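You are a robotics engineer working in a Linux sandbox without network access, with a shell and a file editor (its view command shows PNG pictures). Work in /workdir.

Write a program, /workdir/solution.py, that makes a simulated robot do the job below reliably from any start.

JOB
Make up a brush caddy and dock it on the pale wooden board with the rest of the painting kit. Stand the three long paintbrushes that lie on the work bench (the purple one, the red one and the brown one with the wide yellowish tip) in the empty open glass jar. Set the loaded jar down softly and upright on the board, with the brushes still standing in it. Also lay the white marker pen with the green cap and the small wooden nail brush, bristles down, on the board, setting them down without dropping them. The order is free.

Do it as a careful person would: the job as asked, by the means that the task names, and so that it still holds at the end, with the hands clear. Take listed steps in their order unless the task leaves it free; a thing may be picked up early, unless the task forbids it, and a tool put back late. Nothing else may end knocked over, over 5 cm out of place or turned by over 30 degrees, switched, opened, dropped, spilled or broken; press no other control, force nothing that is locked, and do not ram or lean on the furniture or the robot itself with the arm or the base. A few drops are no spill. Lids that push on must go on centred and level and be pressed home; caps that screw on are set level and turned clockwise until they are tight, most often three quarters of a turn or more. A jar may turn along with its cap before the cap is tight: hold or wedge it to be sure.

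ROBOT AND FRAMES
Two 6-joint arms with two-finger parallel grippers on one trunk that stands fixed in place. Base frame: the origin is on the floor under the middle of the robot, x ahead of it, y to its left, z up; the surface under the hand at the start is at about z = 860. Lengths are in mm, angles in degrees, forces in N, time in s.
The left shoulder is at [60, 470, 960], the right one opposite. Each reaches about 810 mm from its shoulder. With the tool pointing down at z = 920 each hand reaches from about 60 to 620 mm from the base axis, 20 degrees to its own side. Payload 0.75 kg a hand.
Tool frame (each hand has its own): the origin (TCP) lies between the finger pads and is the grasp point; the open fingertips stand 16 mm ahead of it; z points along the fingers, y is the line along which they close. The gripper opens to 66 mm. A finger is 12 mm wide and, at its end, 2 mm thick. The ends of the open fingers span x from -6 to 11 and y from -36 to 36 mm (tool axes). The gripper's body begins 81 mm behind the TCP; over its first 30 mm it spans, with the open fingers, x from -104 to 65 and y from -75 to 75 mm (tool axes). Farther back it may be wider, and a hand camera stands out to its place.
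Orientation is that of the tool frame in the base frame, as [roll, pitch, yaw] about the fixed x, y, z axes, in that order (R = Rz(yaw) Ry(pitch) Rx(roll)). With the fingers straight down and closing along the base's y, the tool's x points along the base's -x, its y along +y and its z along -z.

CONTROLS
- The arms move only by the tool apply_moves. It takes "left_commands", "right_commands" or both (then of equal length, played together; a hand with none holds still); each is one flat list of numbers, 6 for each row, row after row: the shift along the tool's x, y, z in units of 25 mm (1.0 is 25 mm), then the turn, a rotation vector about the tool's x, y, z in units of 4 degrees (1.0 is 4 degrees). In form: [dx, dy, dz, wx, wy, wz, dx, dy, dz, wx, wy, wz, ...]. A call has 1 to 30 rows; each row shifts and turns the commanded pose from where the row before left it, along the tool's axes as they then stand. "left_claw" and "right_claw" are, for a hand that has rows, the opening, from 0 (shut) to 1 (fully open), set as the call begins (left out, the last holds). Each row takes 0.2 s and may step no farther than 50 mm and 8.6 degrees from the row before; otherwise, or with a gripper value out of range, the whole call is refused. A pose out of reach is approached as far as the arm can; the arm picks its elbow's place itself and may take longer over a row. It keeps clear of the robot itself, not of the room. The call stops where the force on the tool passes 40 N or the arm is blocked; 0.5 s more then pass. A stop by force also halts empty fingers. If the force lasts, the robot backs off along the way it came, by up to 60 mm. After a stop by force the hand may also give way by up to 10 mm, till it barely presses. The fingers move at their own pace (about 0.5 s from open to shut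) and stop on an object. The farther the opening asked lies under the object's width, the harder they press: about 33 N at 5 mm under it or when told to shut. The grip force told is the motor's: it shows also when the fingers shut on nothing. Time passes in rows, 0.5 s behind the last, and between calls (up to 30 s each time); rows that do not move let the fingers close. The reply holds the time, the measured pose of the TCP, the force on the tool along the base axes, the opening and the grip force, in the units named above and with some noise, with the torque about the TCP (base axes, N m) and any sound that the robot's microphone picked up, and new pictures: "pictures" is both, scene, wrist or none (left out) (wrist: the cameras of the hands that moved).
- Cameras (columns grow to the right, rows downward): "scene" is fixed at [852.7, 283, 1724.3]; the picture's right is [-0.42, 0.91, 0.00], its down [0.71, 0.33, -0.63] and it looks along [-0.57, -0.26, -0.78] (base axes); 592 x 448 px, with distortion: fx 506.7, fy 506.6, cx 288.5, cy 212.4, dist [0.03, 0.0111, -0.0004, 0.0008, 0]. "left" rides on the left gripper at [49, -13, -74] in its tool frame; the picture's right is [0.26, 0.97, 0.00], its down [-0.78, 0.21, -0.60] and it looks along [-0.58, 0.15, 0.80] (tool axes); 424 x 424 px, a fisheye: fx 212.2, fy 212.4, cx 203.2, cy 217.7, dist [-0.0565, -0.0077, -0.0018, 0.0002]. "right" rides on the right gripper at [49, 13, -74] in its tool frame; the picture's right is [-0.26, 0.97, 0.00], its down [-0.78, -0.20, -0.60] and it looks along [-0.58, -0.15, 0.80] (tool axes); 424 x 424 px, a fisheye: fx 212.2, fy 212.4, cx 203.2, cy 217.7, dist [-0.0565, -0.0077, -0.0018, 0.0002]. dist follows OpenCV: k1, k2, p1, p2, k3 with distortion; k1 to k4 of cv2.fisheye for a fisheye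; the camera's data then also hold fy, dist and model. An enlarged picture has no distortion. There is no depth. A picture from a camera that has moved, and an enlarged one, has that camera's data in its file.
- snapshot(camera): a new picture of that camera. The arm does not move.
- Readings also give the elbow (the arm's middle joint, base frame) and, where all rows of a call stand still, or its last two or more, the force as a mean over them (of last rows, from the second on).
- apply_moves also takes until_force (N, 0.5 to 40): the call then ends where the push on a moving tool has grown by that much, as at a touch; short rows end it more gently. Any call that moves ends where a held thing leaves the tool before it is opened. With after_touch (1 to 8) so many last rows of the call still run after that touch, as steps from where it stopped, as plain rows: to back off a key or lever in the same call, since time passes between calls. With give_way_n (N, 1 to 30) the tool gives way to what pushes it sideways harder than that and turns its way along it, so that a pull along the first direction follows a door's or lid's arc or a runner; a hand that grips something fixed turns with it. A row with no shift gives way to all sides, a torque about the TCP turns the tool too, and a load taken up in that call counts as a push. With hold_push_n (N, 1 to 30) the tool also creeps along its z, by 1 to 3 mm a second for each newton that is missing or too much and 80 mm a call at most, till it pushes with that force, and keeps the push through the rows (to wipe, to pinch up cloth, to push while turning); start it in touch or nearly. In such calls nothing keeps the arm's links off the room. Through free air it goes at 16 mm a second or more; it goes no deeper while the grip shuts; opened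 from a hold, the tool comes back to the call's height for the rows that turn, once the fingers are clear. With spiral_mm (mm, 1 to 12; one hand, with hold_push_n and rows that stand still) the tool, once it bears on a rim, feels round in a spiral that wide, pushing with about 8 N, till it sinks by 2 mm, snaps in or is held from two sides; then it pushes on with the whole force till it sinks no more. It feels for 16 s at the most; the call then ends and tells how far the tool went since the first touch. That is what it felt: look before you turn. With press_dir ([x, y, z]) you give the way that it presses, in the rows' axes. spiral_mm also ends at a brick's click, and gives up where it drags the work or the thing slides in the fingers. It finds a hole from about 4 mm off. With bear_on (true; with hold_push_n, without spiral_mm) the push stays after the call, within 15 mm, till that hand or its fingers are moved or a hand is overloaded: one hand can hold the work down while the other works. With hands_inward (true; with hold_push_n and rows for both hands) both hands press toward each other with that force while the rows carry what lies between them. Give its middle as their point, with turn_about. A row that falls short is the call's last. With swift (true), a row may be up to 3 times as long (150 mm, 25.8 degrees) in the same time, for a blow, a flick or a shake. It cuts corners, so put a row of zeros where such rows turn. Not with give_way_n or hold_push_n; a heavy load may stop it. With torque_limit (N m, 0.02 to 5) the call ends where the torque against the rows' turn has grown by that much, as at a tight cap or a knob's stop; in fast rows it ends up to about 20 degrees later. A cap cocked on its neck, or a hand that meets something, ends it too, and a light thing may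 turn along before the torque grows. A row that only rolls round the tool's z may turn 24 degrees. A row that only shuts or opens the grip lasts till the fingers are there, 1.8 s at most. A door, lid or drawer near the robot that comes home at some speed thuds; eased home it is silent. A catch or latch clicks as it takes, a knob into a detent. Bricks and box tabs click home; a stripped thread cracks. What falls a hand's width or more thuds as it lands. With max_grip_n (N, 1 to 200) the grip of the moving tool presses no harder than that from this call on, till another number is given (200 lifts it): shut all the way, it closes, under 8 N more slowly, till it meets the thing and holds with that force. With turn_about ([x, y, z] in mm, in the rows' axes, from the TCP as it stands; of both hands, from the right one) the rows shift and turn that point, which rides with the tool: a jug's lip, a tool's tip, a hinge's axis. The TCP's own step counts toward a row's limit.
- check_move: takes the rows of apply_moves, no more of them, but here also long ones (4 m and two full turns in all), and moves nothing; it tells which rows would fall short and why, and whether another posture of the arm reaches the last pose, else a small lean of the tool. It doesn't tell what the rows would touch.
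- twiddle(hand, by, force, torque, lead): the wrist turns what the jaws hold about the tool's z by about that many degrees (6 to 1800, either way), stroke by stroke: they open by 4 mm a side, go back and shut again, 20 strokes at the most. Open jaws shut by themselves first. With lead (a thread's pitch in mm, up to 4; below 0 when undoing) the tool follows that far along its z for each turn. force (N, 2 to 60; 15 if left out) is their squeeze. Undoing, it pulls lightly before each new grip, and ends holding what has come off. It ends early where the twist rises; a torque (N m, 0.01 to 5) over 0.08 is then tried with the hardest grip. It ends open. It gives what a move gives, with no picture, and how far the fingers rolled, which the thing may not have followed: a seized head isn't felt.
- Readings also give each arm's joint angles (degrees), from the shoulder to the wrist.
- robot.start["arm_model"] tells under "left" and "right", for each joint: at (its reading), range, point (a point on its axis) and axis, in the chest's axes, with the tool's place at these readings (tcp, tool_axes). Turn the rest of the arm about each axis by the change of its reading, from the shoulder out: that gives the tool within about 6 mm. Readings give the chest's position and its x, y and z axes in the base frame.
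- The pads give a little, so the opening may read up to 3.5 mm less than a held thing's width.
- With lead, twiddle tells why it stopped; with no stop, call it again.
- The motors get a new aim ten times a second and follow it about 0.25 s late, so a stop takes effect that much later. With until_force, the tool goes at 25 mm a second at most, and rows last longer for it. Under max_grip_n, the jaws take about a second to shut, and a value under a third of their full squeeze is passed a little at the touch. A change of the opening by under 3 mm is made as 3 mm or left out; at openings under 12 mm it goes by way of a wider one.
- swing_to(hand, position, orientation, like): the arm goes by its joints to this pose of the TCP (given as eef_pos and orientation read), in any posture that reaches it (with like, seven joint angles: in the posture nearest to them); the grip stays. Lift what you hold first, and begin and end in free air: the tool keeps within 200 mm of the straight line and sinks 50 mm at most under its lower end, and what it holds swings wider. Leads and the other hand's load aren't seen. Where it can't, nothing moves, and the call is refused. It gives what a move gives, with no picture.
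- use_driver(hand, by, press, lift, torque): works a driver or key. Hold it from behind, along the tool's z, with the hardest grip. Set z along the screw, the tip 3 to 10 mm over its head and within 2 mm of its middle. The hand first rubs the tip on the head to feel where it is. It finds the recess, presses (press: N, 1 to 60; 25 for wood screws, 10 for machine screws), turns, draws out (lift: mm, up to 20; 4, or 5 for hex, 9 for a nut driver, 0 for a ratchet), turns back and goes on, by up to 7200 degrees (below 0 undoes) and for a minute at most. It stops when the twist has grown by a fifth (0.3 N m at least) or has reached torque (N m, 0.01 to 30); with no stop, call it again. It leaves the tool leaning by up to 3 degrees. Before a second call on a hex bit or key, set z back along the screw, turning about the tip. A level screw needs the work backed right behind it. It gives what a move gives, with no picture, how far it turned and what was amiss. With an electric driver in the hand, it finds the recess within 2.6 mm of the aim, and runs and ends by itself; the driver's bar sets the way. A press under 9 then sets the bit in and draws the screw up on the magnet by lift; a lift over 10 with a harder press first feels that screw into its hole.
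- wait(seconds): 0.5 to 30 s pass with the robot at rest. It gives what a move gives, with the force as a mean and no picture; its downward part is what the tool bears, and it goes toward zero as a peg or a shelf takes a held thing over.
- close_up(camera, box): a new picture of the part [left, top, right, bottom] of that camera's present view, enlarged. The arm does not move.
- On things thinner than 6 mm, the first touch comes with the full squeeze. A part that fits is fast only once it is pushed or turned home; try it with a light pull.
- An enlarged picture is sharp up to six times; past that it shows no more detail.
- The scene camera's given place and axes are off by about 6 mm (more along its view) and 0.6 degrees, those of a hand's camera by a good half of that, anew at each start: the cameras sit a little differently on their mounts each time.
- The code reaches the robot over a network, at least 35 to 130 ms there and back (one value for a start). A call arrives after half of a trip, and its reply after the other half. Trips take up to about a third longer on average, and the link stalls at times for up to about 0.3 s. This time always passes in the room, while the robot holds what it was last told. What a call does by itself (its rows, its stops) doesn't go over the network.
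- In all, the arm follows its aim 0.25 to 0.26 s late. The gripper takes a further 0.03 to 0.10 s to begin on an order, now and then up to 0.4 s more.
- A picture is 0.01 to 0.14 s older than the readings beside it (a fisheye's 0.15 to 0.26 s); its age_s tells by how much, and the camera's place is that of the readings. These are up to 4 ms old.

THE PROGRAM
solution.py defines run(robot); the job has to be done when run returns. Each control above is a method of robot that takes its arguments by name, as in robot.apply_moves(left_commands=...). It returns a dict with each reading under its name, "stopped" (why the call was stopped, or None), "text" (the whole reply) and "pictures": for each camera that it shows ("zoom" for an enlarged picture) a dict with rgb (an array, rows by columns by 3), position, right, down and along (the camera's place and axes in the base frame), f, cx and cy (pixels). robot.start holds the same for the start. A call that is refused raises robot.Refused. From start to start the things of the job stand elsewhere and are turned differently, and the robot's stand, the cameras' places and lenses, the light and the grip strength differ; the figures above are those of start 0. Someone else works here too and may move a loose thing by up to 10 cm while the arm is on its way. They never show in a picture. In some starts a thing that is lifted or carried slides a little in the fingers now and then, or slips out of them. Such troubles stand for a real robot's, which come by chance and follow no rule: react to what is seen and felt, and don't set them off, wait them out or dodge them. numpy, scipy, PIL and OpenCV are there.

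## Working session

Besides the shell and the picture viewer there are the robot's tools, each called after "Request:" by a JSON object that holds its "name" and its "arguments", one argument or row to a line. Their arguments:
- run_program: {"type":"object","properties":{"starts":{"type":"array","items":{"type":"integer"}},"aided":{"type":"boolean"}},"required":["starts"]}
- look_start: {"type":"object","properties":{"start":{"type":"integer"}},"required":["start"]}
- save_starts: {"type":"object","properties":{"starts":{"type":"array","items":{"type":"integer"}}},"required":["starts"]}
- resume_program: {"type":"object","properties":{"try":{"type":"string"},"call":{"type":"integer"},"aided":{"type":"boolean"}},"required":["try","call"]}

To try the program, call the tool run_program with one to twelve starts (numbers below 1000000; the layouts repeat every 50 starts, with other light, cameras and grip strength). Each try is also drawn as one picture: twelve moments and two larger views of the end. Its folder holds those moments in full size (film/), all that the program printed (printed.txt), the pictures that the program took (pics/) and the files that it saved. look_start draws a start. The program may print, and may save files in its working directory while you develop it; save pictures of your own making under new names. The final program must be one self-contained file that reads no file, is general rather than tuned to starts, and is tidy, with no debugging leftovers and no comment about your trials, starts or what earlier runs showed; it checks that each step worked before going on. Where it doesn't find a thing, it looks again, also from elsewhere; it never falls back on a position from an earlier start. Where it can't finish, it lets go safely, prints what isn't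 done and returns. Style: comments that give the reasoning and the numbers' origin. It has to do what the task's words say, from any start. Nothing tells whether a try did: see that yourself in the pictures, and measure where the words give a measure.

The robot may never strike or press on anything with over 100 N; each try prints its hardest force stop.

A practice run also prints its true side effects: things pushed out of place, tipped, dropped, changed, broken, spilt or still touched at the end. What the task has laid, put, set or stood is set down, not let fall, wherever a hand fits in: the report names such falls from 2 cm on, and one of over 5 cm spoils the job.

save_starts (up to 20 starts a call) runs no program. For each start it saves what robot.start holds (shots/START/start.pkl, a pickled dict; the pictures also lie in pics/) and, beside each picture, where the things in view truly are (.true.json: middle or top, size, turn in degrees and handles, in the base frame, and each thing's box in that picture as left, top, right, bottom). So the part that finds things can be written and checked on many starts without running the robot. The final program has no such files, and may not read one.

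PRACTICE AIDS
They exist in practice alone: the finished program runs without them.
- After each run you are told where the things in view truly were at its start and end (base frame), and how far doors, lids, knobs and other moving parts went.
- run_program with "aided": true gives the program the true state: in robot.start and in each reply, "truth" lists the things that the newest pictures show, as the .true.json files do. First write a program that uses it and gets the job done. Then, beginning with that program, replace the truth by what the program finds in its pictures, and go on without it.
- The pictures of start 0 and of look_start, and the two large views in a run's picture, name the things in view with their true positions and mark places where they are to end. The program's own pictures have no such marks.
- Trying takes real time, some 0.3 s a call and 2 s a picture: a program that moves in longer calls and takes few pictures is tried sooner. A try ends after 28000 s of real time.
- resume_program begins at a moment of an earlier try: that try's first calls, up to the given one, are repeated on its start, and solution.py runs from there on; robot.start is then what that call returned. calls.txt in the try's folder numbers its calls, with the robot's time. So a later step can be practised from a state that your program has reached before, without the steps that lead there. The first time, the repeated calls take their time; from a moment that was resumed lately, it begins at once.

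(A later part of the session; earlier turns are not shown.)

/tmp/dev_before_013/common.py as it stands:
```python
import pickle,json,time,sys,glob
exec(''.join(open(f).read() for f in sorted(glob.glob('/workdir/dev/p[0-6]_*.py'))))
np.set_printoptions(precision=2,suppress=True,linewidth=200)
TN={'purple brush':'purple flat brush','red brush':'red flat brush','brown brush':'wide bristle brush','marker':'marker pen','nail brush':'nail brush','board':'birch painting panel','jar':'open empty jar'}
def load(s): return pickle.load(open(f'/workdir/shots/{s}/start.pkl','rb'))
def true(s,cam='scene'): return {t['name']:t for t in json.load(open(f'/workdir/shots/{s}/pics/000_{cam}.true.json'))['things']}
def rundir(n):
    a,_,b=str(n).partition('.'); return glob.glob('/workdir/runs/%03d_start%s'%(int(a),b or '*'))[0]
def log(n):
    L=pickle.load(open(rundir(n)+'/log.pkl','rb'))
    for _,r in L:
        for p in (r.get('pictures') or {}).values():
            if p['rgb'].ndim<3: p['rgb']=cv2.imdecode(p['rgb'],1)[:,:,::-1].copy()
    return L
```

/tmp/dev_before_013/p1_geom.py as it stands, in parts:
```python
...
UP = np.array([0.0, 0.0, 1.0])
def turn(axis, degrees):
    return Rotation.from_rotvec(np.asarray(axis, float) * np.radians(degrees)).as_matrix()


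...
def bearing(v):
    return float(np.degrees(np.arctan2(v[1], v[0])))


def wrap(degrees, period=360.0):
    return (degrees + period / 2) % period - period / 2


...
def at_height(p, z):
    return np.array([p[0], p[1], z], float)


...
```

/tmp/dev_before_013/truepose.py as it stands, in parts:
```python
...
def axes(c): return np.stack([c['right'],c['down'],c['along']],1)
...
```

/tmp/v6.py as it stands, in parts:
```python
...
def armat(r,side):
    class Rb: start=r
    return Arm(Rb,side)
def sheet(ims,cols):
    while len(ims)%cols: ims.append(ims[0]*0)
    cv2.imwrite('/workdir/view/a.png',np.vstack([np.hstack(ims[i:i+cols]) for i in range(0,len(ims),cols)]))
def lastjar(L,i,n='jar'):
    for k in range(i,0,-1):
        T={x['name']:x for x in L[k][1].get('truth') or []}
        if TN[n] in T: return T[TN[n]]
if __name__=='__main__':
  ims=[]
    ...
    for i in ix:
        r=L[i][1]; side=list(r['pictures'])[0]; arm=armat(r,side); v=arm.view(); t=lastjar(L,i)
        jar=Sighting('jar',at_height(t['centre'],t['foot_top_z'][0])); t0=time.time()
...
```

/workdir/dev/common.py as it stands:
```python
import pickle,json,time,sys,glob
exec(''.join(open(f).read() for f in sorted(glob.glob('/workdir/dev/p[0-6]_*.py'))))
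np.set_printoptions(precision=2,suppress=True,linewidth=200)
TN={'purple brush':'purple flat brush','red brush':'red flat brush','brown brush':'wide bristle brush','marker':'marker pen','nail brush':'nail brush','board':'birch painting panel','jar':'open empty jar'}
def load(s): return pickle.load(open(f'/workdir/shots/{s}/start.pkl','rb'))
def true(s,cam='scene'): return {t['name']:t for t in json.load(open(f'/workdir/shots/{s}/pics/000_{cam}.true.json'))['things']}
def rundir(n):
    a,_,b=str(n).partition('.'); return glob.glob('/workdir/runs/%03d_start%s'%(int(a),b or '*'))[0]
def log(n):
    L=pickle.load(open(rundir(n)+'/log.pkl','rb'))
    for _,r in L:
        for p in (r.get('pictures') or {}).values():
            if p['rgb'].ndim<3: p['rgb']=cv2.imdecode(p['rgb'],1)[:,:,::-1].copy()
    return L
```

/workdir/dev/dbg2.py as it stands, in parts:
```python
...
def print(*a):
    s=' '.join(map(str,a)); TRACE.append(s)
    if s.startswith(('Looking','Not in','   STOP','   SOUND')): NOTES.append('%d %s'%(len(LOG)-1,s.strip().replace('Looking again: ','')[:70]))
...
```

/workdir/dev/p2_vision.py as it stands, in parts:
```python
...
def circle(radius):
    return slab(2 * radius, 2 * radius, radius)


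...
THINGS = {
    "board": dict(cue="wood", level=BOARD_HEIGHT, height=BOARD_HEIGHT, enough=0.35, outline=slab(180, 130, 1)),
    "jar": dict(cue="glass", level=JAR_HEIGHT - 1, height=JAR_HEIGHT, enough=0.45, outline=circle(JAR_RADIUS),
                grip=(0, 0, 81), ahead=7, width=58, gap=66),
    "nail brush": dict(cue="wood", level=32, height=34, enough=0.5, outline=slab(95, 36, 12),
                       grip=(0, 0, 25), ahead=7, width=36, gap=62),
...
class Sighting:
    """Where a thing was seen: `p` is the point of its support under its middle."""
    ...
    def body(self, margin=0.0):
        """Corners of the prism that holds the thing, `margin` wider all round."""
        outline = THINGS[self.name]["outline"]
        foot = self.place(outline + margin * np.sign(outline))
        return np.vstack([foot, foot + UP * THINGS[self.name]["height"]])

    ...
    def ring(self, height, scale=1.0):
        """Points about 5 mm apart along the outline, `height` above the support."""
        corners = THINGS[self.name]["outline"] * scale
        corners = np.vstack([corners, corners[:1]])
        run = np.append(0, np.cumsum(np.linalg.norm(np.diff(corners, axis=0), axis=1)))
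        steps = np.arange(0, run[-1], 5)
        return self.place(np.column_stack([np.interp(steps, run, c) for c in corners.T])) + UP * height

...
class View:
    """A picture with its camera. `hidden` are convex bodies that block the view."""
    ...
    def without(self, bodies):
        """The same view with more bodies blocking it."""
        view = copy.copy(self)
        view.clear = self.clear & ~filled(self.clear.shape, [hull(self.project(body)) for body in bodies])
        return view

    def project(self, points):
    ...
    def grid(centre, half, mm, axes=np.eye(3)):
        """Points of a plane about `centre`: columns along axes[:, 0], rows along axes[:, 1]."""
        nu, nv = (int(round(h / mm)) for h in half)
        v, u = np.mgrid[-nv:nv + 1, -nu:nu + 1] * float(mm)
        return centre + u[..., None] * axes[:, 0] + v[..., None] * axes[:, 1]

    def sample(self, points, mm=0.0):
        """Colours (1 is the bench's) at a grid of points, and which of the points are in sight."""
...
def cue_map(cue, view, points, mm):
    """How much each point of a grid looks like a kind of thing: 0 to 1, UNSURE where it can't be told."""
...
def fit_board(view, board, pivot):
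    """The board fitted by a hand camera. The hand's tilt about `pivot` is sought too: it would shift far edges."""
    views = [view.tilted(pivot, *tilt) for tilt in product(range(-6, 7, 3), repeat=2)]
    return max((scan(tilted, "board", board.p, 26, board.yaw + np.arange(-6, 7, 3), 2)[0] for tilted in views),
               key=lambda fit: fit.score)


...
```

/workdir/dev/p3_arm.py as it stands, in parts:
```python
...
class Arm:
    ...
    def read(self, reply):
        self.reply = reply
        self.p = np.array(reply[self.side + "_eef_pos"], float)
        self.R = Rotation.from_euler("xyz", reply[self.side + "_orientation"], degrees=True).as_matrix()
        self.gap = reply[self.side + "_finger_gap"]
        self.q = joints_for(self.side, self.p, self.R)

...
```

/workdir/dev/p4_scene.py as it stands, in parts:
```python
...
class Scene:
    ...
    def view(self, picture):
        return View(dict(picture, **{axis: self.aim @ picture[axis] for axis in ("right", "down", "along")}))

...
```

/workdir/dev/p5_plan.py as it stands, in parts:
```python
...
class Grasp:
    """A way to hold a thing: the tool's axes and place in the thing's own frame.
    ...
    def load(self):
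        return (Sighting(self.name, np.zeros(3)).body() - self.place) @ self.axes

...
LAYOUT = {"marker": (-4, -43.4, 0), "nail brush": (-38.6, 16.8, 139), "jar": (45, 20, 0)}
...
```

```bash
cd /workdir; for s in 6; do echo "=== $s"; cut -c1-200 runs/014_start$s/trace.txt | grep -v '~.*flat brush' | sed -n 10,150p | grep -v "standing ->\|gauging_spot\|roomiest\|fit_rim"; done
```

```text
=== 6
  17 inspect -> <red brush [351.  259.5 860. ] y271 s1.09 err [  1.  -10.5] 1> 
  18 inspect -> <brown brush [ 467.5 -124.   860. ] y297 s1.03 err [  1.5 -12. ] 0> 
19 pick   <left marker az0 t0 r0>
  19 scan -> <marker [308.5 227.  860. ] y259 s0.66 err [6.5 1. ] -1> 
  20 scan -> <marker [305.5 227.  860. ] y258 s0.65 err [3.5 1. ] -2> 
  23 touch_down -> True z 876.0 gap 41.9 F [0.3, -0.3, 7.4]
  25 lift -> None gap 15.4
26 bring_to_board   <left marker az0 t0 r0> <marker [305.5 227.  860. ] y258 s0.65 err [3.5 3. ] -1> 
  29 board_in_place -> True 
  30 fit_held -> <marker [250.6   5.4 899.3] y100 s0.65 err [ -3.4 -14.6] -0> <marker [253.    7.  899.3] y100 s0.00 err [ -1. -13.] -0>([254.0, 20.0, 909.0], 100.0, 10, [898.0, 920.0])
31 set_down   <left marker az0 t0 r0> <marker [253.5   7.5 878. ] y100 s0.00 err [ -0.5 -12.5] 0> [-2.4 -1.6  0. ]
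  35 touch_down -> True z 893.0 gap 15.4 F [-1.2, 4.0, 8.4] ([257.0, 22.0, 887.0], 101.0, 9, [876.0, 897.0])
39 survey 
  40 inspect -> <marker [255.5   4.5 878. ] y102 s0.56 err [ -2.5 -16.5] 1> 
41 pick   <right nail brush az0 t0 r0>
  41 scan -> <nail brush [ 330.  -176.5  860. ] y153 s0.92 err [4.  0.5] -3> 
  42 scan -> <nail brush [ 331.  -178.5  860. ] y153 s0.92 err [ 5.  -1.5] -3> 
  46 lift -> None gap 34.9
47 bring_to_board   <right nail brush az0 t0 r0> <nail brush [ 331.  -178.5  860. ] y153 s0.92 err [ 3.  -3.5] -3> 
  50 board_in_place -> True 
  51 fit_held -> <nail brush [321.6 -29.4 901.5] y-40 s0.59 err [ -4.4 -15.4] -4> <nail brush [322.4 -14.2 901.5] y-39 s0.00 err [-3.6 -0.2] -3>([326.0, -14.0, 922.0], 144.0, 4, [901.0, 942.0])
52 set_down   <right nail brush az0 t0 r0> <nail brush [320.7 -14.1 878. ] y-39 s0.00 err [-5.3 -0.1] -3> [ -0.8 -15.2   0. ]
  55 touch_down -> True z 906.9 gap 34.9 F [2.7, 3.1, 8.3] ([324.0, 1.0, 895.0], 143.0, 1, [878.0, 912.0])
59 survey 
60 pick   <left purple brush az180 t15 r0>
  60 scan -> <purple brush [427.5 359.5 860. ] y95 s0.84 err [-0.5  6.5] 0> 
  61 scan -> <purple brush [425.5 358.5 860. ] y94 s0.84 err [-2.5  5.5] -1> 
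  64 touch_down -> True z 873.3 gap 34.2 F [0.1, 0.9, 9.1]
  66 lift -> None gap 8.0
67 stand_in_jar   <left purple brush az180 t15 r0> <purple brush [425.5 358.5 860. ] y94 s0.84 err [-3.5  4.5] -1>
  72 touch_down -> True z 993.2 gap 8.0 F [-1.5, 1.8, 8.4] ([587.0, 208.0, 963.0], 5.0, 86, [860.0, 1066.0])
  73 gauge -> -6.91 
  79 fit_tip -> [-16.8 -21.7   0. ] 0.56 
  82 fit_tip -> [-28.    3.5   0. ] 0.59 
  84 fit_tip -> [-12.6 -35.    0. ] 0.48 
88 set_down   <left purple brush az180 t15 r0> <purple brush [425.5 358.5 860. ] y94 s0.84 err [-4.5  6.5] -1>
  91 touch_down -> True z 872.8 gap 8.0 F [1.3, 0.9, 6.5] ([429.0, 353.0, 865.0], 95.0, 2, [859.0, 871.0])
Looking again: the tip of the purple brush does not show
95 survey 
  96 inspect -> <purple brush [429.5 344.5 860. ] y95 s1.03 err [ 0.5 -8.5] 0> 
97 pick   <left red brush az180 t15 r0>
  97 scan -> <red brush [358.  269.5 860. ] y269 s0.85 err [ 8.  -0.5] -1> 
  98 scan -> <red brush [355.  267.5 860. ] y268 s0.83 err [ 5.  -2.5] -2> 
  101 touch_down -> True z 876.8 gap 33.7 F [1.1, -1.6, 8.8]
  103 lift -> None gap 8.3
104 stand_in_jar   <left red brush az180 t15 r0> <red brush [355.  267.5 860. ] y268 s0.83 err [ 4.  -0.5] -2>
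  109 touch_down -> True z 986.9 gap 8.3 F [0.5, 0.3, 7.4] ([585.0, 212.0, 956.0], 8.0, 82, [859.0, 1053.0])
  110 gauge -> -0.61 
  116 fit_tip -> [-20.3 -35.    0. ] 0.63 
  119 fit_tip -> [ 11.2 -31.5   0. ] 0.60 
  119 aim_at_jar ->  true tip rel rim [17.8 40.9  9.2]
120 lower_into_jar   
  123 lower_into_jar -> None [([447.0, 108.0, 903.0], -108.0, 0, [860.0, 946.0])]
125 survey 
  126 inspect -> <red brush [536.5 188.5 860. ] y15 s1.05 err [-0.5 -9.5] 1> 
127 pick   <right brown brush az180 t5 r0>
  127 scan -> <brown brush [ 472.5 -116.   860. ] y294 s0.77 err [ 6.5 -4. ] -3> 
  128 scan -> <brown brush [ 472.5 -117.   860. ] y295 s0.71 err [ 6.5 -5. ] -2> 
  131 touch_down -> True z 877.1 gap 34.2 F [-0.1, 0.5, 7.1]
   ~132 wide bristle brush by [4. 1. 0.] to [470.0, -111.0, 865.0] yaw -63.0 -63.0 tilt 2
  133 lift -> None gap 9.1
134 stand_in_jar   <right brown brush az180 t5 r0> <brown brush [ 472.5 -117.   860. ] y295 s0.71 err [ 3.5 -6. ] -2>
  139 touch_down -> True z 983.4 gap 9.1 F [-1.0, 0.5, 8.4] ([504.0, -10.0, 959.0], 53.0, 83, [859.0, 1059.0])
  140 gauge -> -4.44 
  145 fit_tip -> [-15.4 -13.3   0. ] 0.95 
  147 fit_tip -> [1.4 2.8 0. ] 0.90 
  147 aim_at_jar ->  true tip rel rim [ 6.2 -4.7 15.4]
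148 lower_into_jar   
  151 lower_into_jar -> None [([467.0, 117.0, 952.0], 37.0, 60, [863.0, 1040.0]), ([447.0, 108.0, 903.0], -108.0, 0, [860.0, 946.0])]
154 survey 
  155 inspect -> <jar [445.9  97.1 860. ] y0 s0.66 err [ -1.1 -10.9] 0> 
156 pick   <left purple brush az180 t15 r0>
  156 scan -> <purple brush [428.5 360.5 860. ] y95 s0.85 err [-0.5  7.5] 0> 
  157 scan -> <purple brush [425.5 366.5 860. ] y95 s0.83 err [-3.5 13.5] 0> 
  160 touch_down -> True z 873.2 gap 33.9 F [-0.4, 0.2, 10.9]
  162 lift -> None gap 8.0
163 stand_in_jar   <left purple brush az180 t15 r0> <purple brush [425.5 366.5 860. ] y95 s0.83 err [-3.5 13.5] -1>
  168 touch_down -> True z 1003.2 gap 8.0 F [0.2, -3.0, 9.7] ([346.0, 176.0, 963.0], -17.0, 87, [860.0, 1066.0])
  169 gauge -> -16.91 
  173 fit_tip -> [7.7 7.7 0. ] 0.95 
  175 fit_tip -> [0.7 1.4 0. ] 0.96 
  175 aim_at_jar ->  true tip rel rim [-4.   6.3  8.4]
176 lower_into_jar   
  179 lower_into_jar -> None [([459.0, 115.0, 960.0], 5.0, 67, [863.0, 1057.0]), ([467.0, 117.0, 952.0], 37.0, 60, [863.0, 1040.0]), ([447.0, 108.0, 903.0], -108.0, 0, [860.0, 946.0])]
181 survey 
  182 inspect -> <purple brush [567.5 262.5 860. ] y2 s0.55 err [108.5 147.5] -3> 
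183 pick   <left red brush az180 t0 r-10>
  184 scan -> <red brush [544.5 198.5 860. ] y15 s0.79 err [7.5 0.5] 1> 
  186 scan -> <red brush [557.5 202.5 860. ] y14 s0.66 err [20.5  4.5] 0> 
  189 touch_down -> True z 877.5 gap 34.0 F [-0.2, 0.9, 7.1]
  191 touch_down -> True z 875.8 gap 17.9 F [7.3, -2.7, 7.7]
  194 lift -> None gap 9.4
195 stand_in_jar   <left red brush az180 t0 r-10> <red brush [557.5 202.5 860. ] y14 s0.66 err [22.5  2.5] -1>
  201 touch_down -> True z 1007.7 gap 9.4 F [-0.8, -0.1, 8.3] ([467.0, 298.0, 957.0], 50.0, 89, [860.0, 1054.0])
  202 gauge -> -24.21 
  207 fit_tip -> [16.8 11.9  0. ] 0.97 
  210 fit_tip -> [-1.4 -0.7  0. ] 0.98 
  210 aim_at_jar ->  true tip rel rim [-8.8  4.   4.2]
211 lower_into_jar   
  214 lower_into_jar -> None [([460.0, 128.0, 958.0], 23.0, 67, [862.0, 1054.0]), ([460.0, 90.0, 951.0], -23.0, 67, [862.0, 1040.0]), ([467.0, 117.0, 952.0], 37.0, 60, [863.0, 1040.0]), ([447.0, 108.0
216 survey 
  217 inspect -> <purple brush [567.5 262.5 860. ] y2 s0.56 err [107.5 134.5] -21> 
218 pick_jar   <left jar az190 t-55 r0>
  224 fit_fingers -> [8.4 9.8 0. ] 0.71 
  231 lift -> None gap 63.1
232 bring_to_board   <left jar az190 t-55 r0> <jar [437.5  87.3 860. ] y0 s0.00 err [-12.5 -17.7] 0> 
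  234 board_in_place -> True 
236 set_down   <left jar az190 t-55 r0> <jar [309.4  68.8 878. ] y0 s0.00 err [-10.6 -20.2] 0> [9.1 5.6 0. ]
  240 touch_down -> True z 962.0 gap 63.1 F [-1.8, 1.0, 7.2] ([314.0, 82.0, 921.0], -109.0, 1, [878.0, 965.0])
245 survey 
  246 inspect -> <jar [312.9  71.6 878. ] y0 s0.58 err [ -0.1 -11.4] 0> 
  247 inspect -> <purple brush [567.5 262.5 860. ] y2 s0.56 err [241.5 160.5] -20> 
  248 inspect -> <brown brush [363.   39.5 860. ] y460 s0.81 err [ 30.  -52.5] 64> 
249 pick   <left brown brush az180 t-10 r20>
   ~250 open empty jar by [  7. -18.   7.] to [320.0, 65.0, 928.0] yaw -109.0 -92.0 tilt 19
```

```bash
cd /workdir; grep -n "STOP\|SOUND\|Looking" runs/014_start1/trace.txt | cut -c1-200 | head -30; grep -h "STOP" runs/01[0-4]*/{printed,trace}.txt 2>/dev/null | sed 's/STOP [0-9]* //' | cut -c1-150 | sed 's/[0-9.]\+/N/g' | sort | uniq -c | sort -rn | head
```

```text
17:Looking again: the marker is not where it was
78:Looking again: the tip of the purple brush does not stay over the jar
100:Looking again: the tip of the purple brush does not stay over the jar
144:Looking again: the marker cannot be brought to the board
166:Looking again: the tip of the purple brush does not stay over the jar
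187:Looking again: the marker cannot be brought to the board
209:Looking again: the tip of the purple brush does not stay over the jar
230:Looking again: the marker cannot be brought to the board
240:Looking again: the fingers did not get the brown brush (opening 0 mm)
291:Looking again: the tip of the purple brush does not stay over the jar
296:Looking again: the brown brush is not where it was
318:Looking again: the tip of the purple brush does not stay over the jar
323:Looking again: the brown brush is not where it was
328:Looking again: the brown brush is not where it was
333:Looking again: the brown brush is not where it was
345:   STOP 582 stopped in row 1 (left hand): the force on the tool passed its limit at 40 N (the readings are from after the stop); the commanded pose is now the measured one
347:   STOP 584 stopped in row 1 (left hand): the force on the tool passed its limit at 40 N (the readings are from after the stop); the commanded pose is now the measured one
348:Looking again: the left hand was stopped: stopped in row 1 (left hand): the force on the tool passed its limit at 40 N (the readings are from after the stop); the commanded pose is now the measure
349:   STOP 586 stopped in row 3 (left hand): the force on the tool passed its limit at 40 N (the readings are from after the stop); the commanded pose is now the measured one
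350:Looking again: the left hand was stopped: stopped in row 3 (left hand): the force on the tool passed its limit at 40 N (the readings are from after the stop); the commanded pose is now the measure
351:   STOP 589 stopped in row 1 (left hand): the force on the tool passed its limit at 40 N (the readings are from after the stop); the commanded pose is now the measured one
352:Looking again: the left hand was stopped: stopped in row 1 (left hand): the force on the tool passed its limit at 40 N (the readings are from after the stop); the commanded pose is now the measure
353:   STOP 590 stopped in row 3 (left hand): the force on the tool passed its limit at 40 N (the readings are from after the stop); the commanded pose is now the measured one
354:Looking again: the left hand was stopped: stopped in row 3 (left hand): the force on the tool passed its limit at 40 N (the readings are from after the stop); the commanded pose is now the measure
355:   STOP 592 stopped in row 1 (left hand): the force on the tool passed its limit at 40 N (the readings are from after the stop); the commanded pose is now the measured one
356:Looking again: the left hand was stopped: stopped in row 1 (left hand): the force on the tool passed its limit at 40 N (the readings are from after the stop); the commanded pose is now the measure
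359:   SOUND 595 ['heard: crash, thud, thud, thud, thud']
      6    stopped in row N (left hand): the force on the tool passed its limit at N N (the readings are from after the stop); the commanded pose is now the 
```

```bash
cd /workdir; sed -n 334,362p runs/014_start1/trace.txt | cut -c1-170; cat > /tmp/w1.py <<'E'
exec(open('/workdir/dev/common.py').read())
L=log('14.1')
for i in range(563,596):
    t,r=L[i]; n,k=r['call']
    if n!='apply_moves': continue
    side='left' if 'left_commands' in k else 'right'
    rows=np.array(k[side+'_commands']).reshape(-1,6)
    print(i,t[:8],len(rows),np.round(r[side+'_eef_pos']),np.round(r[side+'_force']),np.round(r[side+'_moment'],1),np.round(r[side+'_joint angles'])[[0,1,3,4,5,6]],(r['stopped'] or '')[:16],np.round(rows[0]*[25,25,25,4,4,4],1))
E
python3 /tmp/w1.py
```

```text
561 survey 
562 pick_jar   <left jar az150 t-45 r0>
  566 fit_rim -> <jar [543.5 -54.9 860. ] y0 s0.48 err [3.5 5.1] 0> 
  566 fit_fingers -> [-5.6 -7.7  0. ] 0.74 
   ~569 open empty jar by [4. 4. 0.] to [544.0, -56.0, 903.0] yaw -55.0 -56.0 tilt 1
   ~569 red flat brush by [ 5.  3. -1.] to [566.0, -51.0, 952.0] yaw -23.0 -25.0 tilt 64
   ~569 wide bristle brush by [4. 2. 0.] to [565.0, -65.0, 952.0] yaw -10.0 -15.0 tilt 59
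  571 lift -> None gap 54.8
572 bring_to_board   <left jar az150 t-45 r0> <jar [549.1 -47.2 860. ] y0 s0.00 err [5.1 9.8] 0> 
  571 roomiest -> 8.20 <jar [426.8  -8.7 878. ] y1 s0.00 err [-117.2   48.3] 0> 
  577 board_in_place -> False 
   STOP 582 stopped in row 1 (left hand): the force on the tool passed its limit at 40 N (the readings are from after the stop); the commanded pose is now the measured on
584 set_down   <left jar az150 t-45 r0> <jar [549.1 -47.2 860. ] y0 s0.00 err [6.1 7.8] 0>
   STOP 584 stopped in row 1 (left hand): the force on the tool passed its limit at 40 N (the readings are from after the stop); the commanded pose is now the measured on
Looking again: the left hand was stopped: stopped in row 1 (left hand): the force on the tool passed its limit at 40 N (the readings are from after the stop); the command
   STOP 586 stopped in row 3 (left hand): the force on the tool passed its limit at 40 N (the readings are from after the stop); the commanded pose is now the measured on
Looking again: the left hand was stopped: stopped in row 3 (left hand): the force on the tool passed its limit at 40 N (the readings are from after the stop); the command
   STOP 589 stopped in row 1 (left hand): the force on the tool passed its limit at 40 N (the readings are from after the stop); the commanded pose is now the measured on
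Looking again: the left hand was stopped: stopped in row 1 (left hand): the force on the tool passed its limit at 40 N (the readings are from after the stop); the command
   STOP 590 stopped in row 3 (left hand): the force on the tool passed its limit at 40 N (the readings are from after the stop); the commanded pose is now the measured on
Looking again: the left hand was stopped: stopped in row 3 (left hand): the force on the tool passed its limit at 40 N (the readings are from after the stop); the command
   STOP 592 stopped in row 1 (left hand): the force on the tool passed its limit at 40 N (the readings are from after the stop); the commanded pose is now the measured on
Looking again: the left hand was stopped: stopped in row 1 (left hand): the force on the tool passed its limit at 40 N (the readings are from after the stop); the command
594 survey 
595 search  jar
   SOUND 595 ['heard: crash, thud, thud, thud, thud']
  597 inspect -> <jar [413. 534. 860.] y0 s-0.01 err [-7748. 12676.] 0> 
  600 inspect -> <jar [ 437.6 -172.6  860. ] y0 s0.00 err [-7723.4 11969.4] 0> 
  603 inspect -> <jar [443.  505.5 860. ] y0 s-0.02 err [-7718.  12647.5] 0> 
563 pick_jar 3 [ 158.  460. 1100.] [ 7. -1.  9.] [ 0.1 -0.3  0. ] [  3. -50. 120.   1. 108.   4.]  [29.3  2.6  4.8 -0.   1.1  0.4]
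564 pick_jar 15 [440.  40. 974.] [-11.  14.  -2.] [0.4 0.1 0.1] [ 54.  21.  88. -32.  34.  46.]  [-25.  -28.5  12.8  -2.5  -1.4  -0.1]
565 pick_jar 4 [492. -26. 945.] [-15.  21.  -2.] [-0.2 -0.2 -0.2] [ 54.  39.  64. -28.  38.  40.]  [-10.5  -8.3  24.4  -0.2  -0.   -0. ]
567 pick_jar 4 [514. -28. 945.] [-17.  20.  -2.] [-0.2 -0.2 -0.2] [ 52.  42.  58. -25.  39.  36.]  [-4.7  3.5  4.3  0.  -0.1 -0. ]
568 pick_jar 6 [544. -45. 945.] [-23.  27.  -4.] [-0.2 -0.3 -0.1] [ 51.  52.  40. -20.  47.  29.]  [-3.8  0.4  4.1 -0.1  0.1 -0. ]
569 pick_jar 4 [545. -45. 945.] [-9.  9.  0.] [ 0.1 -0.1  0. ] [ 51.  52.  40. -20.  47.  28.]  [0. 0. 0. 0. 0. 0.]
570 pick_jar 3 [546. -43. 960.] [-18.  23.  -8.] [-0.2 -0.3 -0.1] [ 51.  52.  36. -19.  50.  28.]  [-14.4  -0.1 -14.5   0.3  -1.1  -0.3]
571 pick_jar 1 [545. -46. 962.] [ 0. -2. -4.] [0.3 0.3 0.1] [ 51.  52.  36. -18.  50.  26.]  [-13.6  -2.5 -11.7   1.1  -1.8   0. ]
572 bring_to 4 [538. -40. 997.] [ 14. -17.  -4.] [-0.2 -0.3 -0.1] [ 51.  49.  36. -17.  53.  25.]  [-4.7 -0.4 -9.7  0.2  0.4  0.1]
573 bring_to 1 [ 537.  -38. 1003.] [ -9.  13. -11.] [-0.3 -0.1 -0.1] [ 51.  49.  34. -17.  56.  24.]  [ 2.4 -0.2  1.6 -0.4  0.7  0.3]
574 bring_to 10 [422.  -5. 998.] [ 14. -22.  -0.] [0.3 0.3 0.3] [ 60.  24.  79. -33.  40.  48.]  [ 9.9 -3.3 -7.9  0.  -0.1  0.1]
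575 bring_to 2 [422.  -7. 996.] [ 1. -5.  5.] [0.3 0.3 0.2] [ 59.  24.  80. -33.  39.  49.]  [19.   1.7 22.4 -0.7  2.  -0. ]
576 bring_to 2 [424.  -4. 987.] [-9. 19. -4.] [-0.3  0.  -0.2] [ 59.  25.  80. -34.  40.  49.]  [-0.2 -0.2  2.7 -0.5  0.2 -0. ]
578 bring_to 3 [ 424.   -4. 1010.] [  1.   0. -12.] [-0.2 -0.2 -0.2] [ 59.  25.  76. -31.  44.  45.]  [-20.4   1.4 -22.3   0.5  -1.5  -0.6]
579 bring_to 1 [ 424.   -6. 1019.] [ 3. -6. -7.] [0.2 0.  0.1] [ 59.  24.  76. -30.  43.  44.]  [-5.8 -1.1 -4.3  0.7 -1.  -0.6]
580 bring_to 10 [ 538.  -39. 1022.] [-22.  26. -10.] [-0.2 -0.3 -0. ] [ 51.  50.  29. -17.  58.  24.]  [ 4.   2.9 23.1 -0.6  1.8  0.6]
581 bring_to 1 [ 538.  -37. 1010.] [ 23. -28.   5.] [0.3 0.4 0. ] [ 51.  50.  31. -17.  58.  24.]  [ -6.4   3.2 -10.1  -0.1  -1.1   0.2]
582 bring_to 1 [ 539.  -37. 1010.] [ 10. -10.   5.] [0.1 0.2 0. ] [ 51.  50.  31. -18.  57.  25.] stopped in row 1 [-3.5 -3.  -5.   0.1 -0.7  0.1]
583  4 [544. -44. 963.] [ 5. -5.  7.] [0.3 0.3 0.1] [ 51.  53.  35. -18.  51.  27.]  [16.4 -0.4 20.5 -0.3  1.1  0.2]
584 set_down 1 [545. -44. 953.] [ 12. -15.   3.] [0.2 0.2 0.1] [ 51.  52.  37. -19.  50.  28.] stopped in row 1 [-19.2  -0.6 -19.8   0.6  -2.6  -0.7]
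585  1 [544. -43. 970.] [-23.  29.  -7.] [-0.2 -0.2 -0. ] [ 51.  53.  33. -18.  53.  26.]  [-8.  -0.5 -7.6 -0.1  0.8  0.2]
586  15 [534. -26. 952.] [-21.  26.  -8.] [-0.2 -0.3 -0.1] [ 51.  49.  43. -20.  52.  29.] stopped in row 3 [  4.7  10.7 -22.5  -1.1   0.8  -1.2]
587  1 [534. -28. 983.] [-21.  27.  -9.] [-0.2 -0.3 -0. ] [ 51.  50.  34. -17.  59.  26.]  [-20.8  -0.2 -23.3  -0.1   0.8   0.2]
588  1 [534. -26. 984.] [  9. -10.  -4.] [-0.4 -0.1 -0.1] [ 51.  50.  33. -18.  60.  26.]  [-13.3   4.3 -22.1  -0.3  -1.6  -0.6]
589  1 [533. -24. 986.] [-11.  15.  -5.] [-0.2 -0.3 -0.1] [ 51.  50.  34. -18.  60.  26.] stopped in row 1 [-5.7 -0.4 -6.2  0.4 -1.1 -0.2]
590  13 [519.   1. 960.] [-18.  22.  -7.] [ 0.  -0.1  0. ] [ 50.  45.  47. -19.  59.  29.] stopped in row 3 [ 18.4  24.9 -36.4  -2.3   2.4  -2.2]
591  1 [520.  -3. 991.] [-22.  27.  -9.] [-0.1 -0.2 -0. ] [ 50.  47.  37. -17.  66.  26.]  [-18.7   0.6 -25.6  -0.1   0.8   0.2]
592  1 [517.   1. 988.] [ 10. -12.   6.] [0.2 0.4 0.1] [ 50.  46.  38. -17.  66.  27.] stopped in row 1 [ -8.8   7.4 -24.2  -0.1  -1.1  -1.1]
593  12 [ 237.  452. 1099.] [10. -2.  4.] [ 0.1 -0.4  0. ] [  5. -34. 113.   1. 100.   4.]  [ 22.7  27.4 -33.6  -1.8   2.2  -2.5]
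595 search 5 [ 344.  361. 1087.] [-13.   6.  -9.] [ 0.   0.3 -0.1] [ 21. -10.  96.   0.  95.  21.]  [-35.4 -23.9   4.1  -0.7   0.4  -0.2]
```

```bash
cd /workdir; cat > /tmp/w2.py <<'E'
exec(open('/tmp/v6.py').read().split("if __name__")[0])
import re
def cases(runs):
    out=[]
    for run in runs:
        L=log(run); txt=open(rundir(run)+'/trace.txt').read(); got=set()
        for i,(t,r) in enumerate(L):
            if t=='bring_to_board' and r['call'][0]=='apply_moves' and r.get('pictures') and L[i+1][1]['call'][0]!='apply_moves':
                m=[m for m in re.finditer(r'^(\d+) bring_to_board +<(\w+) ([a-z ]+) az(\S+) t(\S+) r(\S+)>',txt,re.M) if int(m.group(1))<=i][-1]
                if (m.group(3)) in got: continue
                got.add(m.group(3))
                b=[x for x in re.finditer(r'^ +(\d+) inspect -> <board \[(.*?)\] y(\S+)',txt,re.M) if int(x.group(1))<i][-1]
                out.append((run,i,m.group(2),m.group(3),Sighting('board',np.array(b.group(2).split(),float),float(b.group(3))),r,{n:lastjar(L,i+1,n) for n in THINGS},[int(m.group(k)) for k in(4,5,6)]))
    return out
if __name__=='__main__':
    C=cases(['14.1','14.2','14.6','14.10','14.11','14.17']); pickle.dump([(a,b,c,d,(e.p,e.yaw),f,g,h) for a,b,c,d,e,f,g,h in C],open('/tmp/boardcases.pkl','wb'))
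    ims=[]
    for run,i,side,name,board,r,T,g in C:
        im=r['pictures'][side]['rgb'][:,:,::-1].copy(); v=View(r['pictures'][side])
        for q in v.project(board.ring(18)): cv2.circle(im,tuple(int(round(x)) for x in q),1,(0,255,0),-1)
        im=cv2.resize(im,(330,330),interpolation=cv2.INTER_AREA); cv2.putText(im,f'{run} {i} {name}',(3,15),0,0.5,(0,255,255),1); ims.append(im)
    sheet(ims,5); print(len(C))
E
python3 /tmp/w2.py
```

```text
18
```

View /workdir/view/a.png

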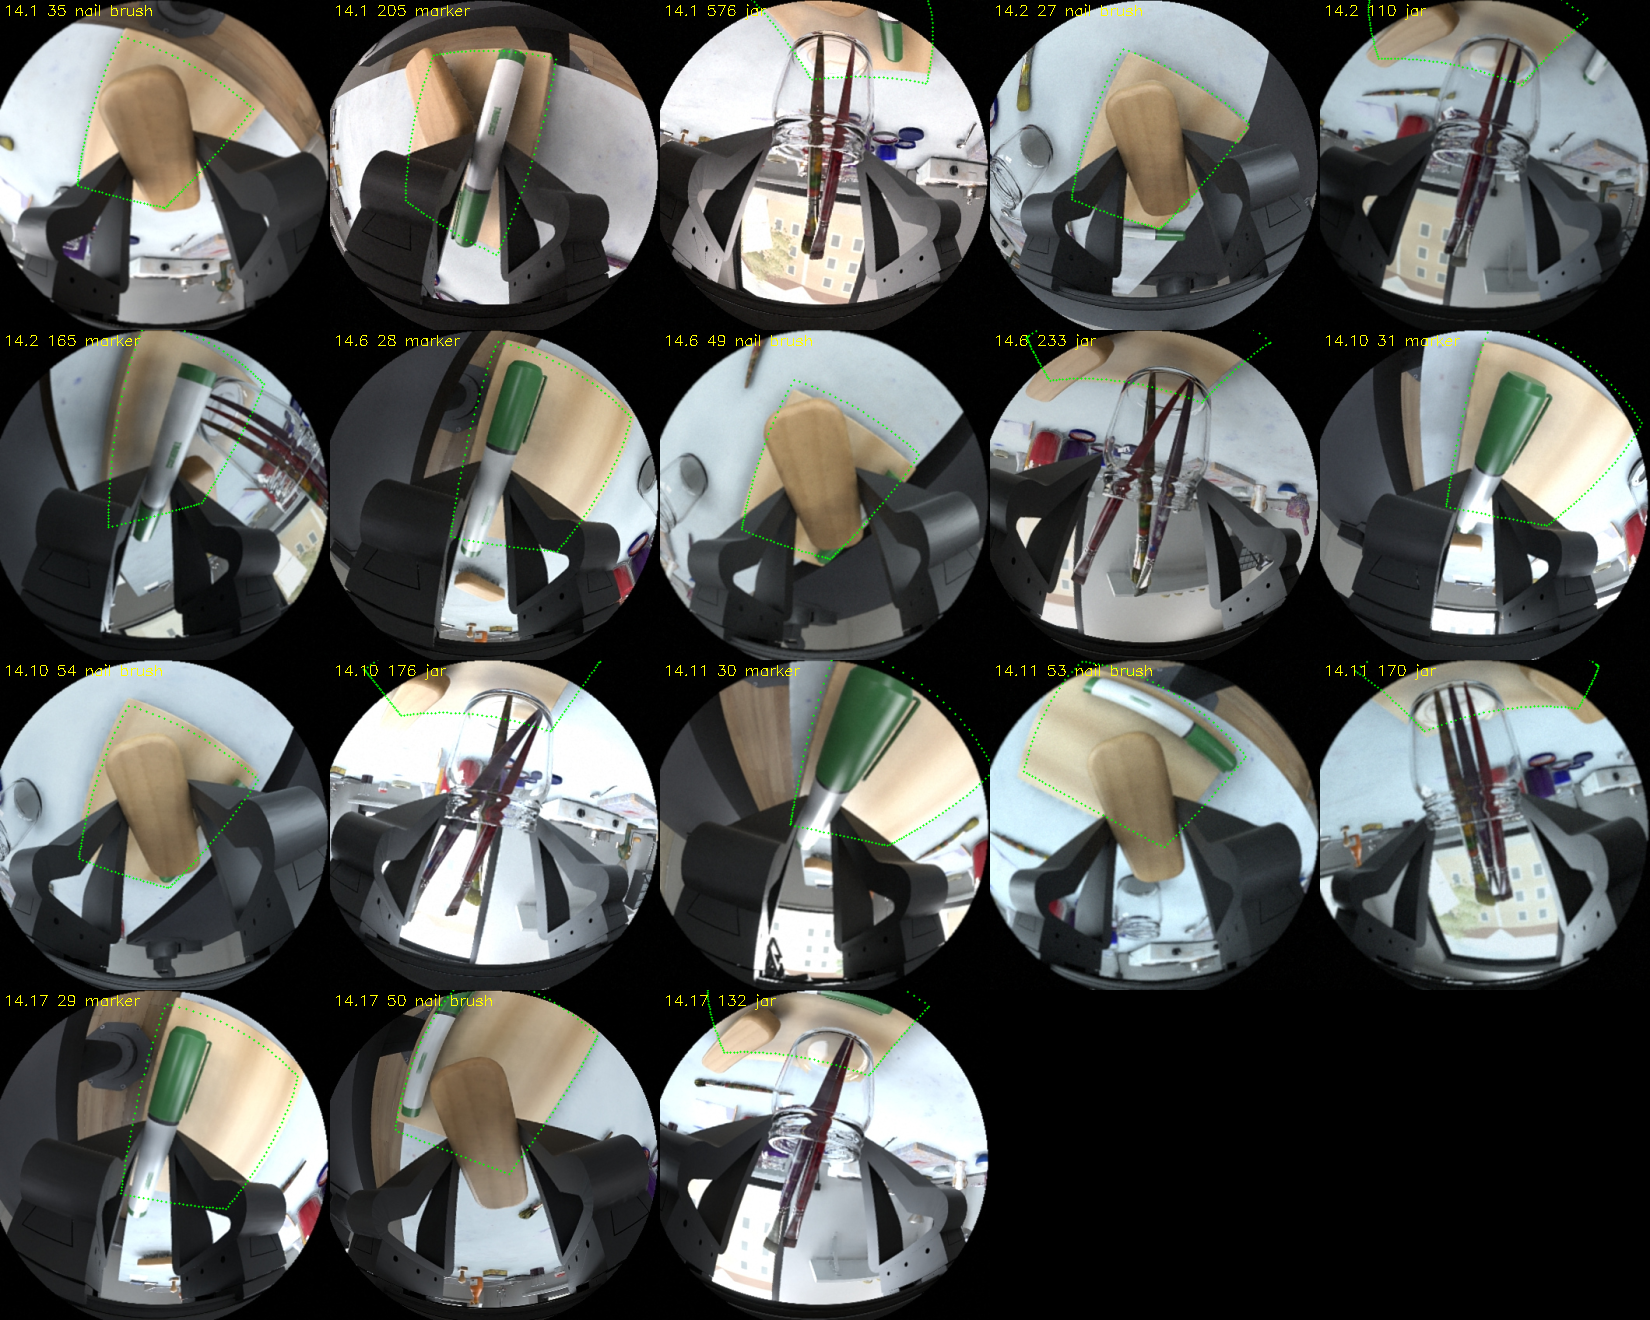

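```bash
cd /workdir; cat > /tmp/w3.py <<'E'
exec(open('/tmp/v6.py').read().split("if __name__")[0])
C=pickle.load(open('/tmp/boardcases.pkl','rb'))
from scipy.optimize import differential_evolution
def setup(c):
    run,i,side,name,(bp,by),r,T,g=c
    arm=armat(r,side); 
    best=None
    for roll in (0,15,-15,30,-30):
        gr=Grasp(side,name,g[0],g[1],roll); ax=arm.R@gr.axes.T
        if best is None or ax[2,2]>best[0]: best=(ax[2,2],gr,ax)
    _,gr,ax=best; arm.held=gr
    believed=Sighting(name,arm.p-ax@gr.place,bearing(ax[:,0]))
    board=Sighting('board',bp,by); tb=Sighting('board',at_height(T['board']['centre'],860),by+wrap(T['board']['yaw']-by,180))
    laid=[Sighting(n,at_height(T[n]['centre'],878)+bp-tb.p,T[n]['yaw']) for n in LAYOUT if n!=name and T[n]['centre'][2]-THINGS[n]['height']/2>872]
    v=arm.view().without([believed.body(2)]+[t.body(5) for t in laid])
    t=T[name]; truerel=(np.array(t['centre'])-UP*THINGS[name]['height']/2-tb.p)@turn(UP,tb.yaw)
    return arm,v,board,believed,truerel,wrap(t['yaw']-tb.yaw,180)
def rel(b,th): return (th.p-b.p)@turn(UP,b.yaw)
if __name__=='__main__':
  for c in C:
    arm,v,board,believed,tr,ty=setup(c); t0=time.time()
    f=fit_board(v,board,believed.p)
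    print(c[0],c[1],'%-10s'%c[3],'raw',np.round(rel(board,believed)-tr),'%3.0f'%wrap(believed.yaw-board.yaw-ty,180),'fit',np.round(rel(f,believed)-tr),'%3.0f'%wrap(believed.yaw-f.yaw-ty,180),'s %.2f %.1fs'%(f.score,time.time()-t0))
E
python3 /tmp/w3.py
```

```text
14.1 35 nail brush raw [-4.  1.  1.]   1 fit [2. 1. 1.]   1 s 0.38 0.5s
14.1 205 marker     raw [-1.  3.  3.]   2 fit [25.  6.  3.]  -1 s 0.20 0.4s
14.1 576 jar        raw [ 5. 11. -1.]  56 fit [13.  3. -1.]  56 s 0.16 0.5s
14.2 27 nail brush raw [-2. -3.  1.]   0 fit [ -4. -10.   1.]   0 s 0.40 0.4s
14.2 110 jar        raw [ 2.  1. -1.]   3 fit [-3. 26. -1.]   6 s 0.14 0.5s
14.2 165 marker     raw [0. 5. 4.]  -2 fit [-3. 10.  4.]  -2 s 0.23 0.5s
14.6 28 marker     raw [ 0.  1. -1.]  -0 fit [ 0.  9. -1.]  -3 s 0.42 0.5s
14.6 49 nail brush raw [13. -2. -3.]  -3 fit [ 4. -1. -3.]   0 s 0.29 0.5s
14.6 233 jar        raw [-4.  8. -1.] -70 fit [-3. 13. -1.] -73 s 0.10 0.5s
14.10 31 marker     raw [-14.   1.   5.]   2 fit [2. 6. 5.]  -1 s 0.37 0.5s
14.10 54 nail brush raw [-6. -7.  2.]  -1 fit [-0. -3.  2.]  -1 s 0.39 0.5s
14.10 176 jar        raw [-7.  5. -0.] -14 fit [ 2. -6. -0.] -17 s 0.06 0.3s
14.11 30 marker     raw [-23.  -2.   6.]  -0 fit [-7.  5.  6.]  -3 s 0.16 0.3s
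14.11 53 nail brush raw [-5.  1. -2.]   3 fit [ 2. -2. -2.]  -0 s 0.41 0.3s
14.11 170 jar        raw [-4.  0.  8.] -63 fit [0. 4. 8.] -57 s 0.15 0.3s
14.17 29 marker     raw [ 8. -6. -0.]   1 fit [ 7.  5. -0.]  -2 s 0.38 0.3s
14.17 50 nail brush raw [10. -0. -1.]   2 fit [-7.  1. -1.]   5 s 0.24 0.3s
14.17 132 jar        raw [ 2. -4.  5.]  89 fit [-2. -4.  5.]  89 s 0.11 0.3s
```

```bash
cd /workdir; cat > /tmp/w4.py <<'E'
exec(open('/tmp/w3.py').read().split("if __name__=='__main__':\n  for c")[0])
ims=[]
for c in C:
    arm,v,board,believed,tr,ty=setup(c)
    P=View.grid(board.p+UP*18,(130,105),1,turn(UP,board.yaw)); col,seen=v.sample(P); cue=cue_map('wood',v,P,1)
    a=np.clip(col*200,0,255).astype(np.uint8)[:,:,::-1]; b=np.dstack([cue*255]*3).astype(np.uint8); b[~seen]=(90,0,0)
    im=np.vstack([a,b]).copy(); cv2.putText(im,f'{c[0]} {c[1]}',(3,15),0,0.5,(0,255,255),1); ims.append(im)
sheet(ims,6)
E
python3 /tmp/w4.py
```

```text
(no output)
```

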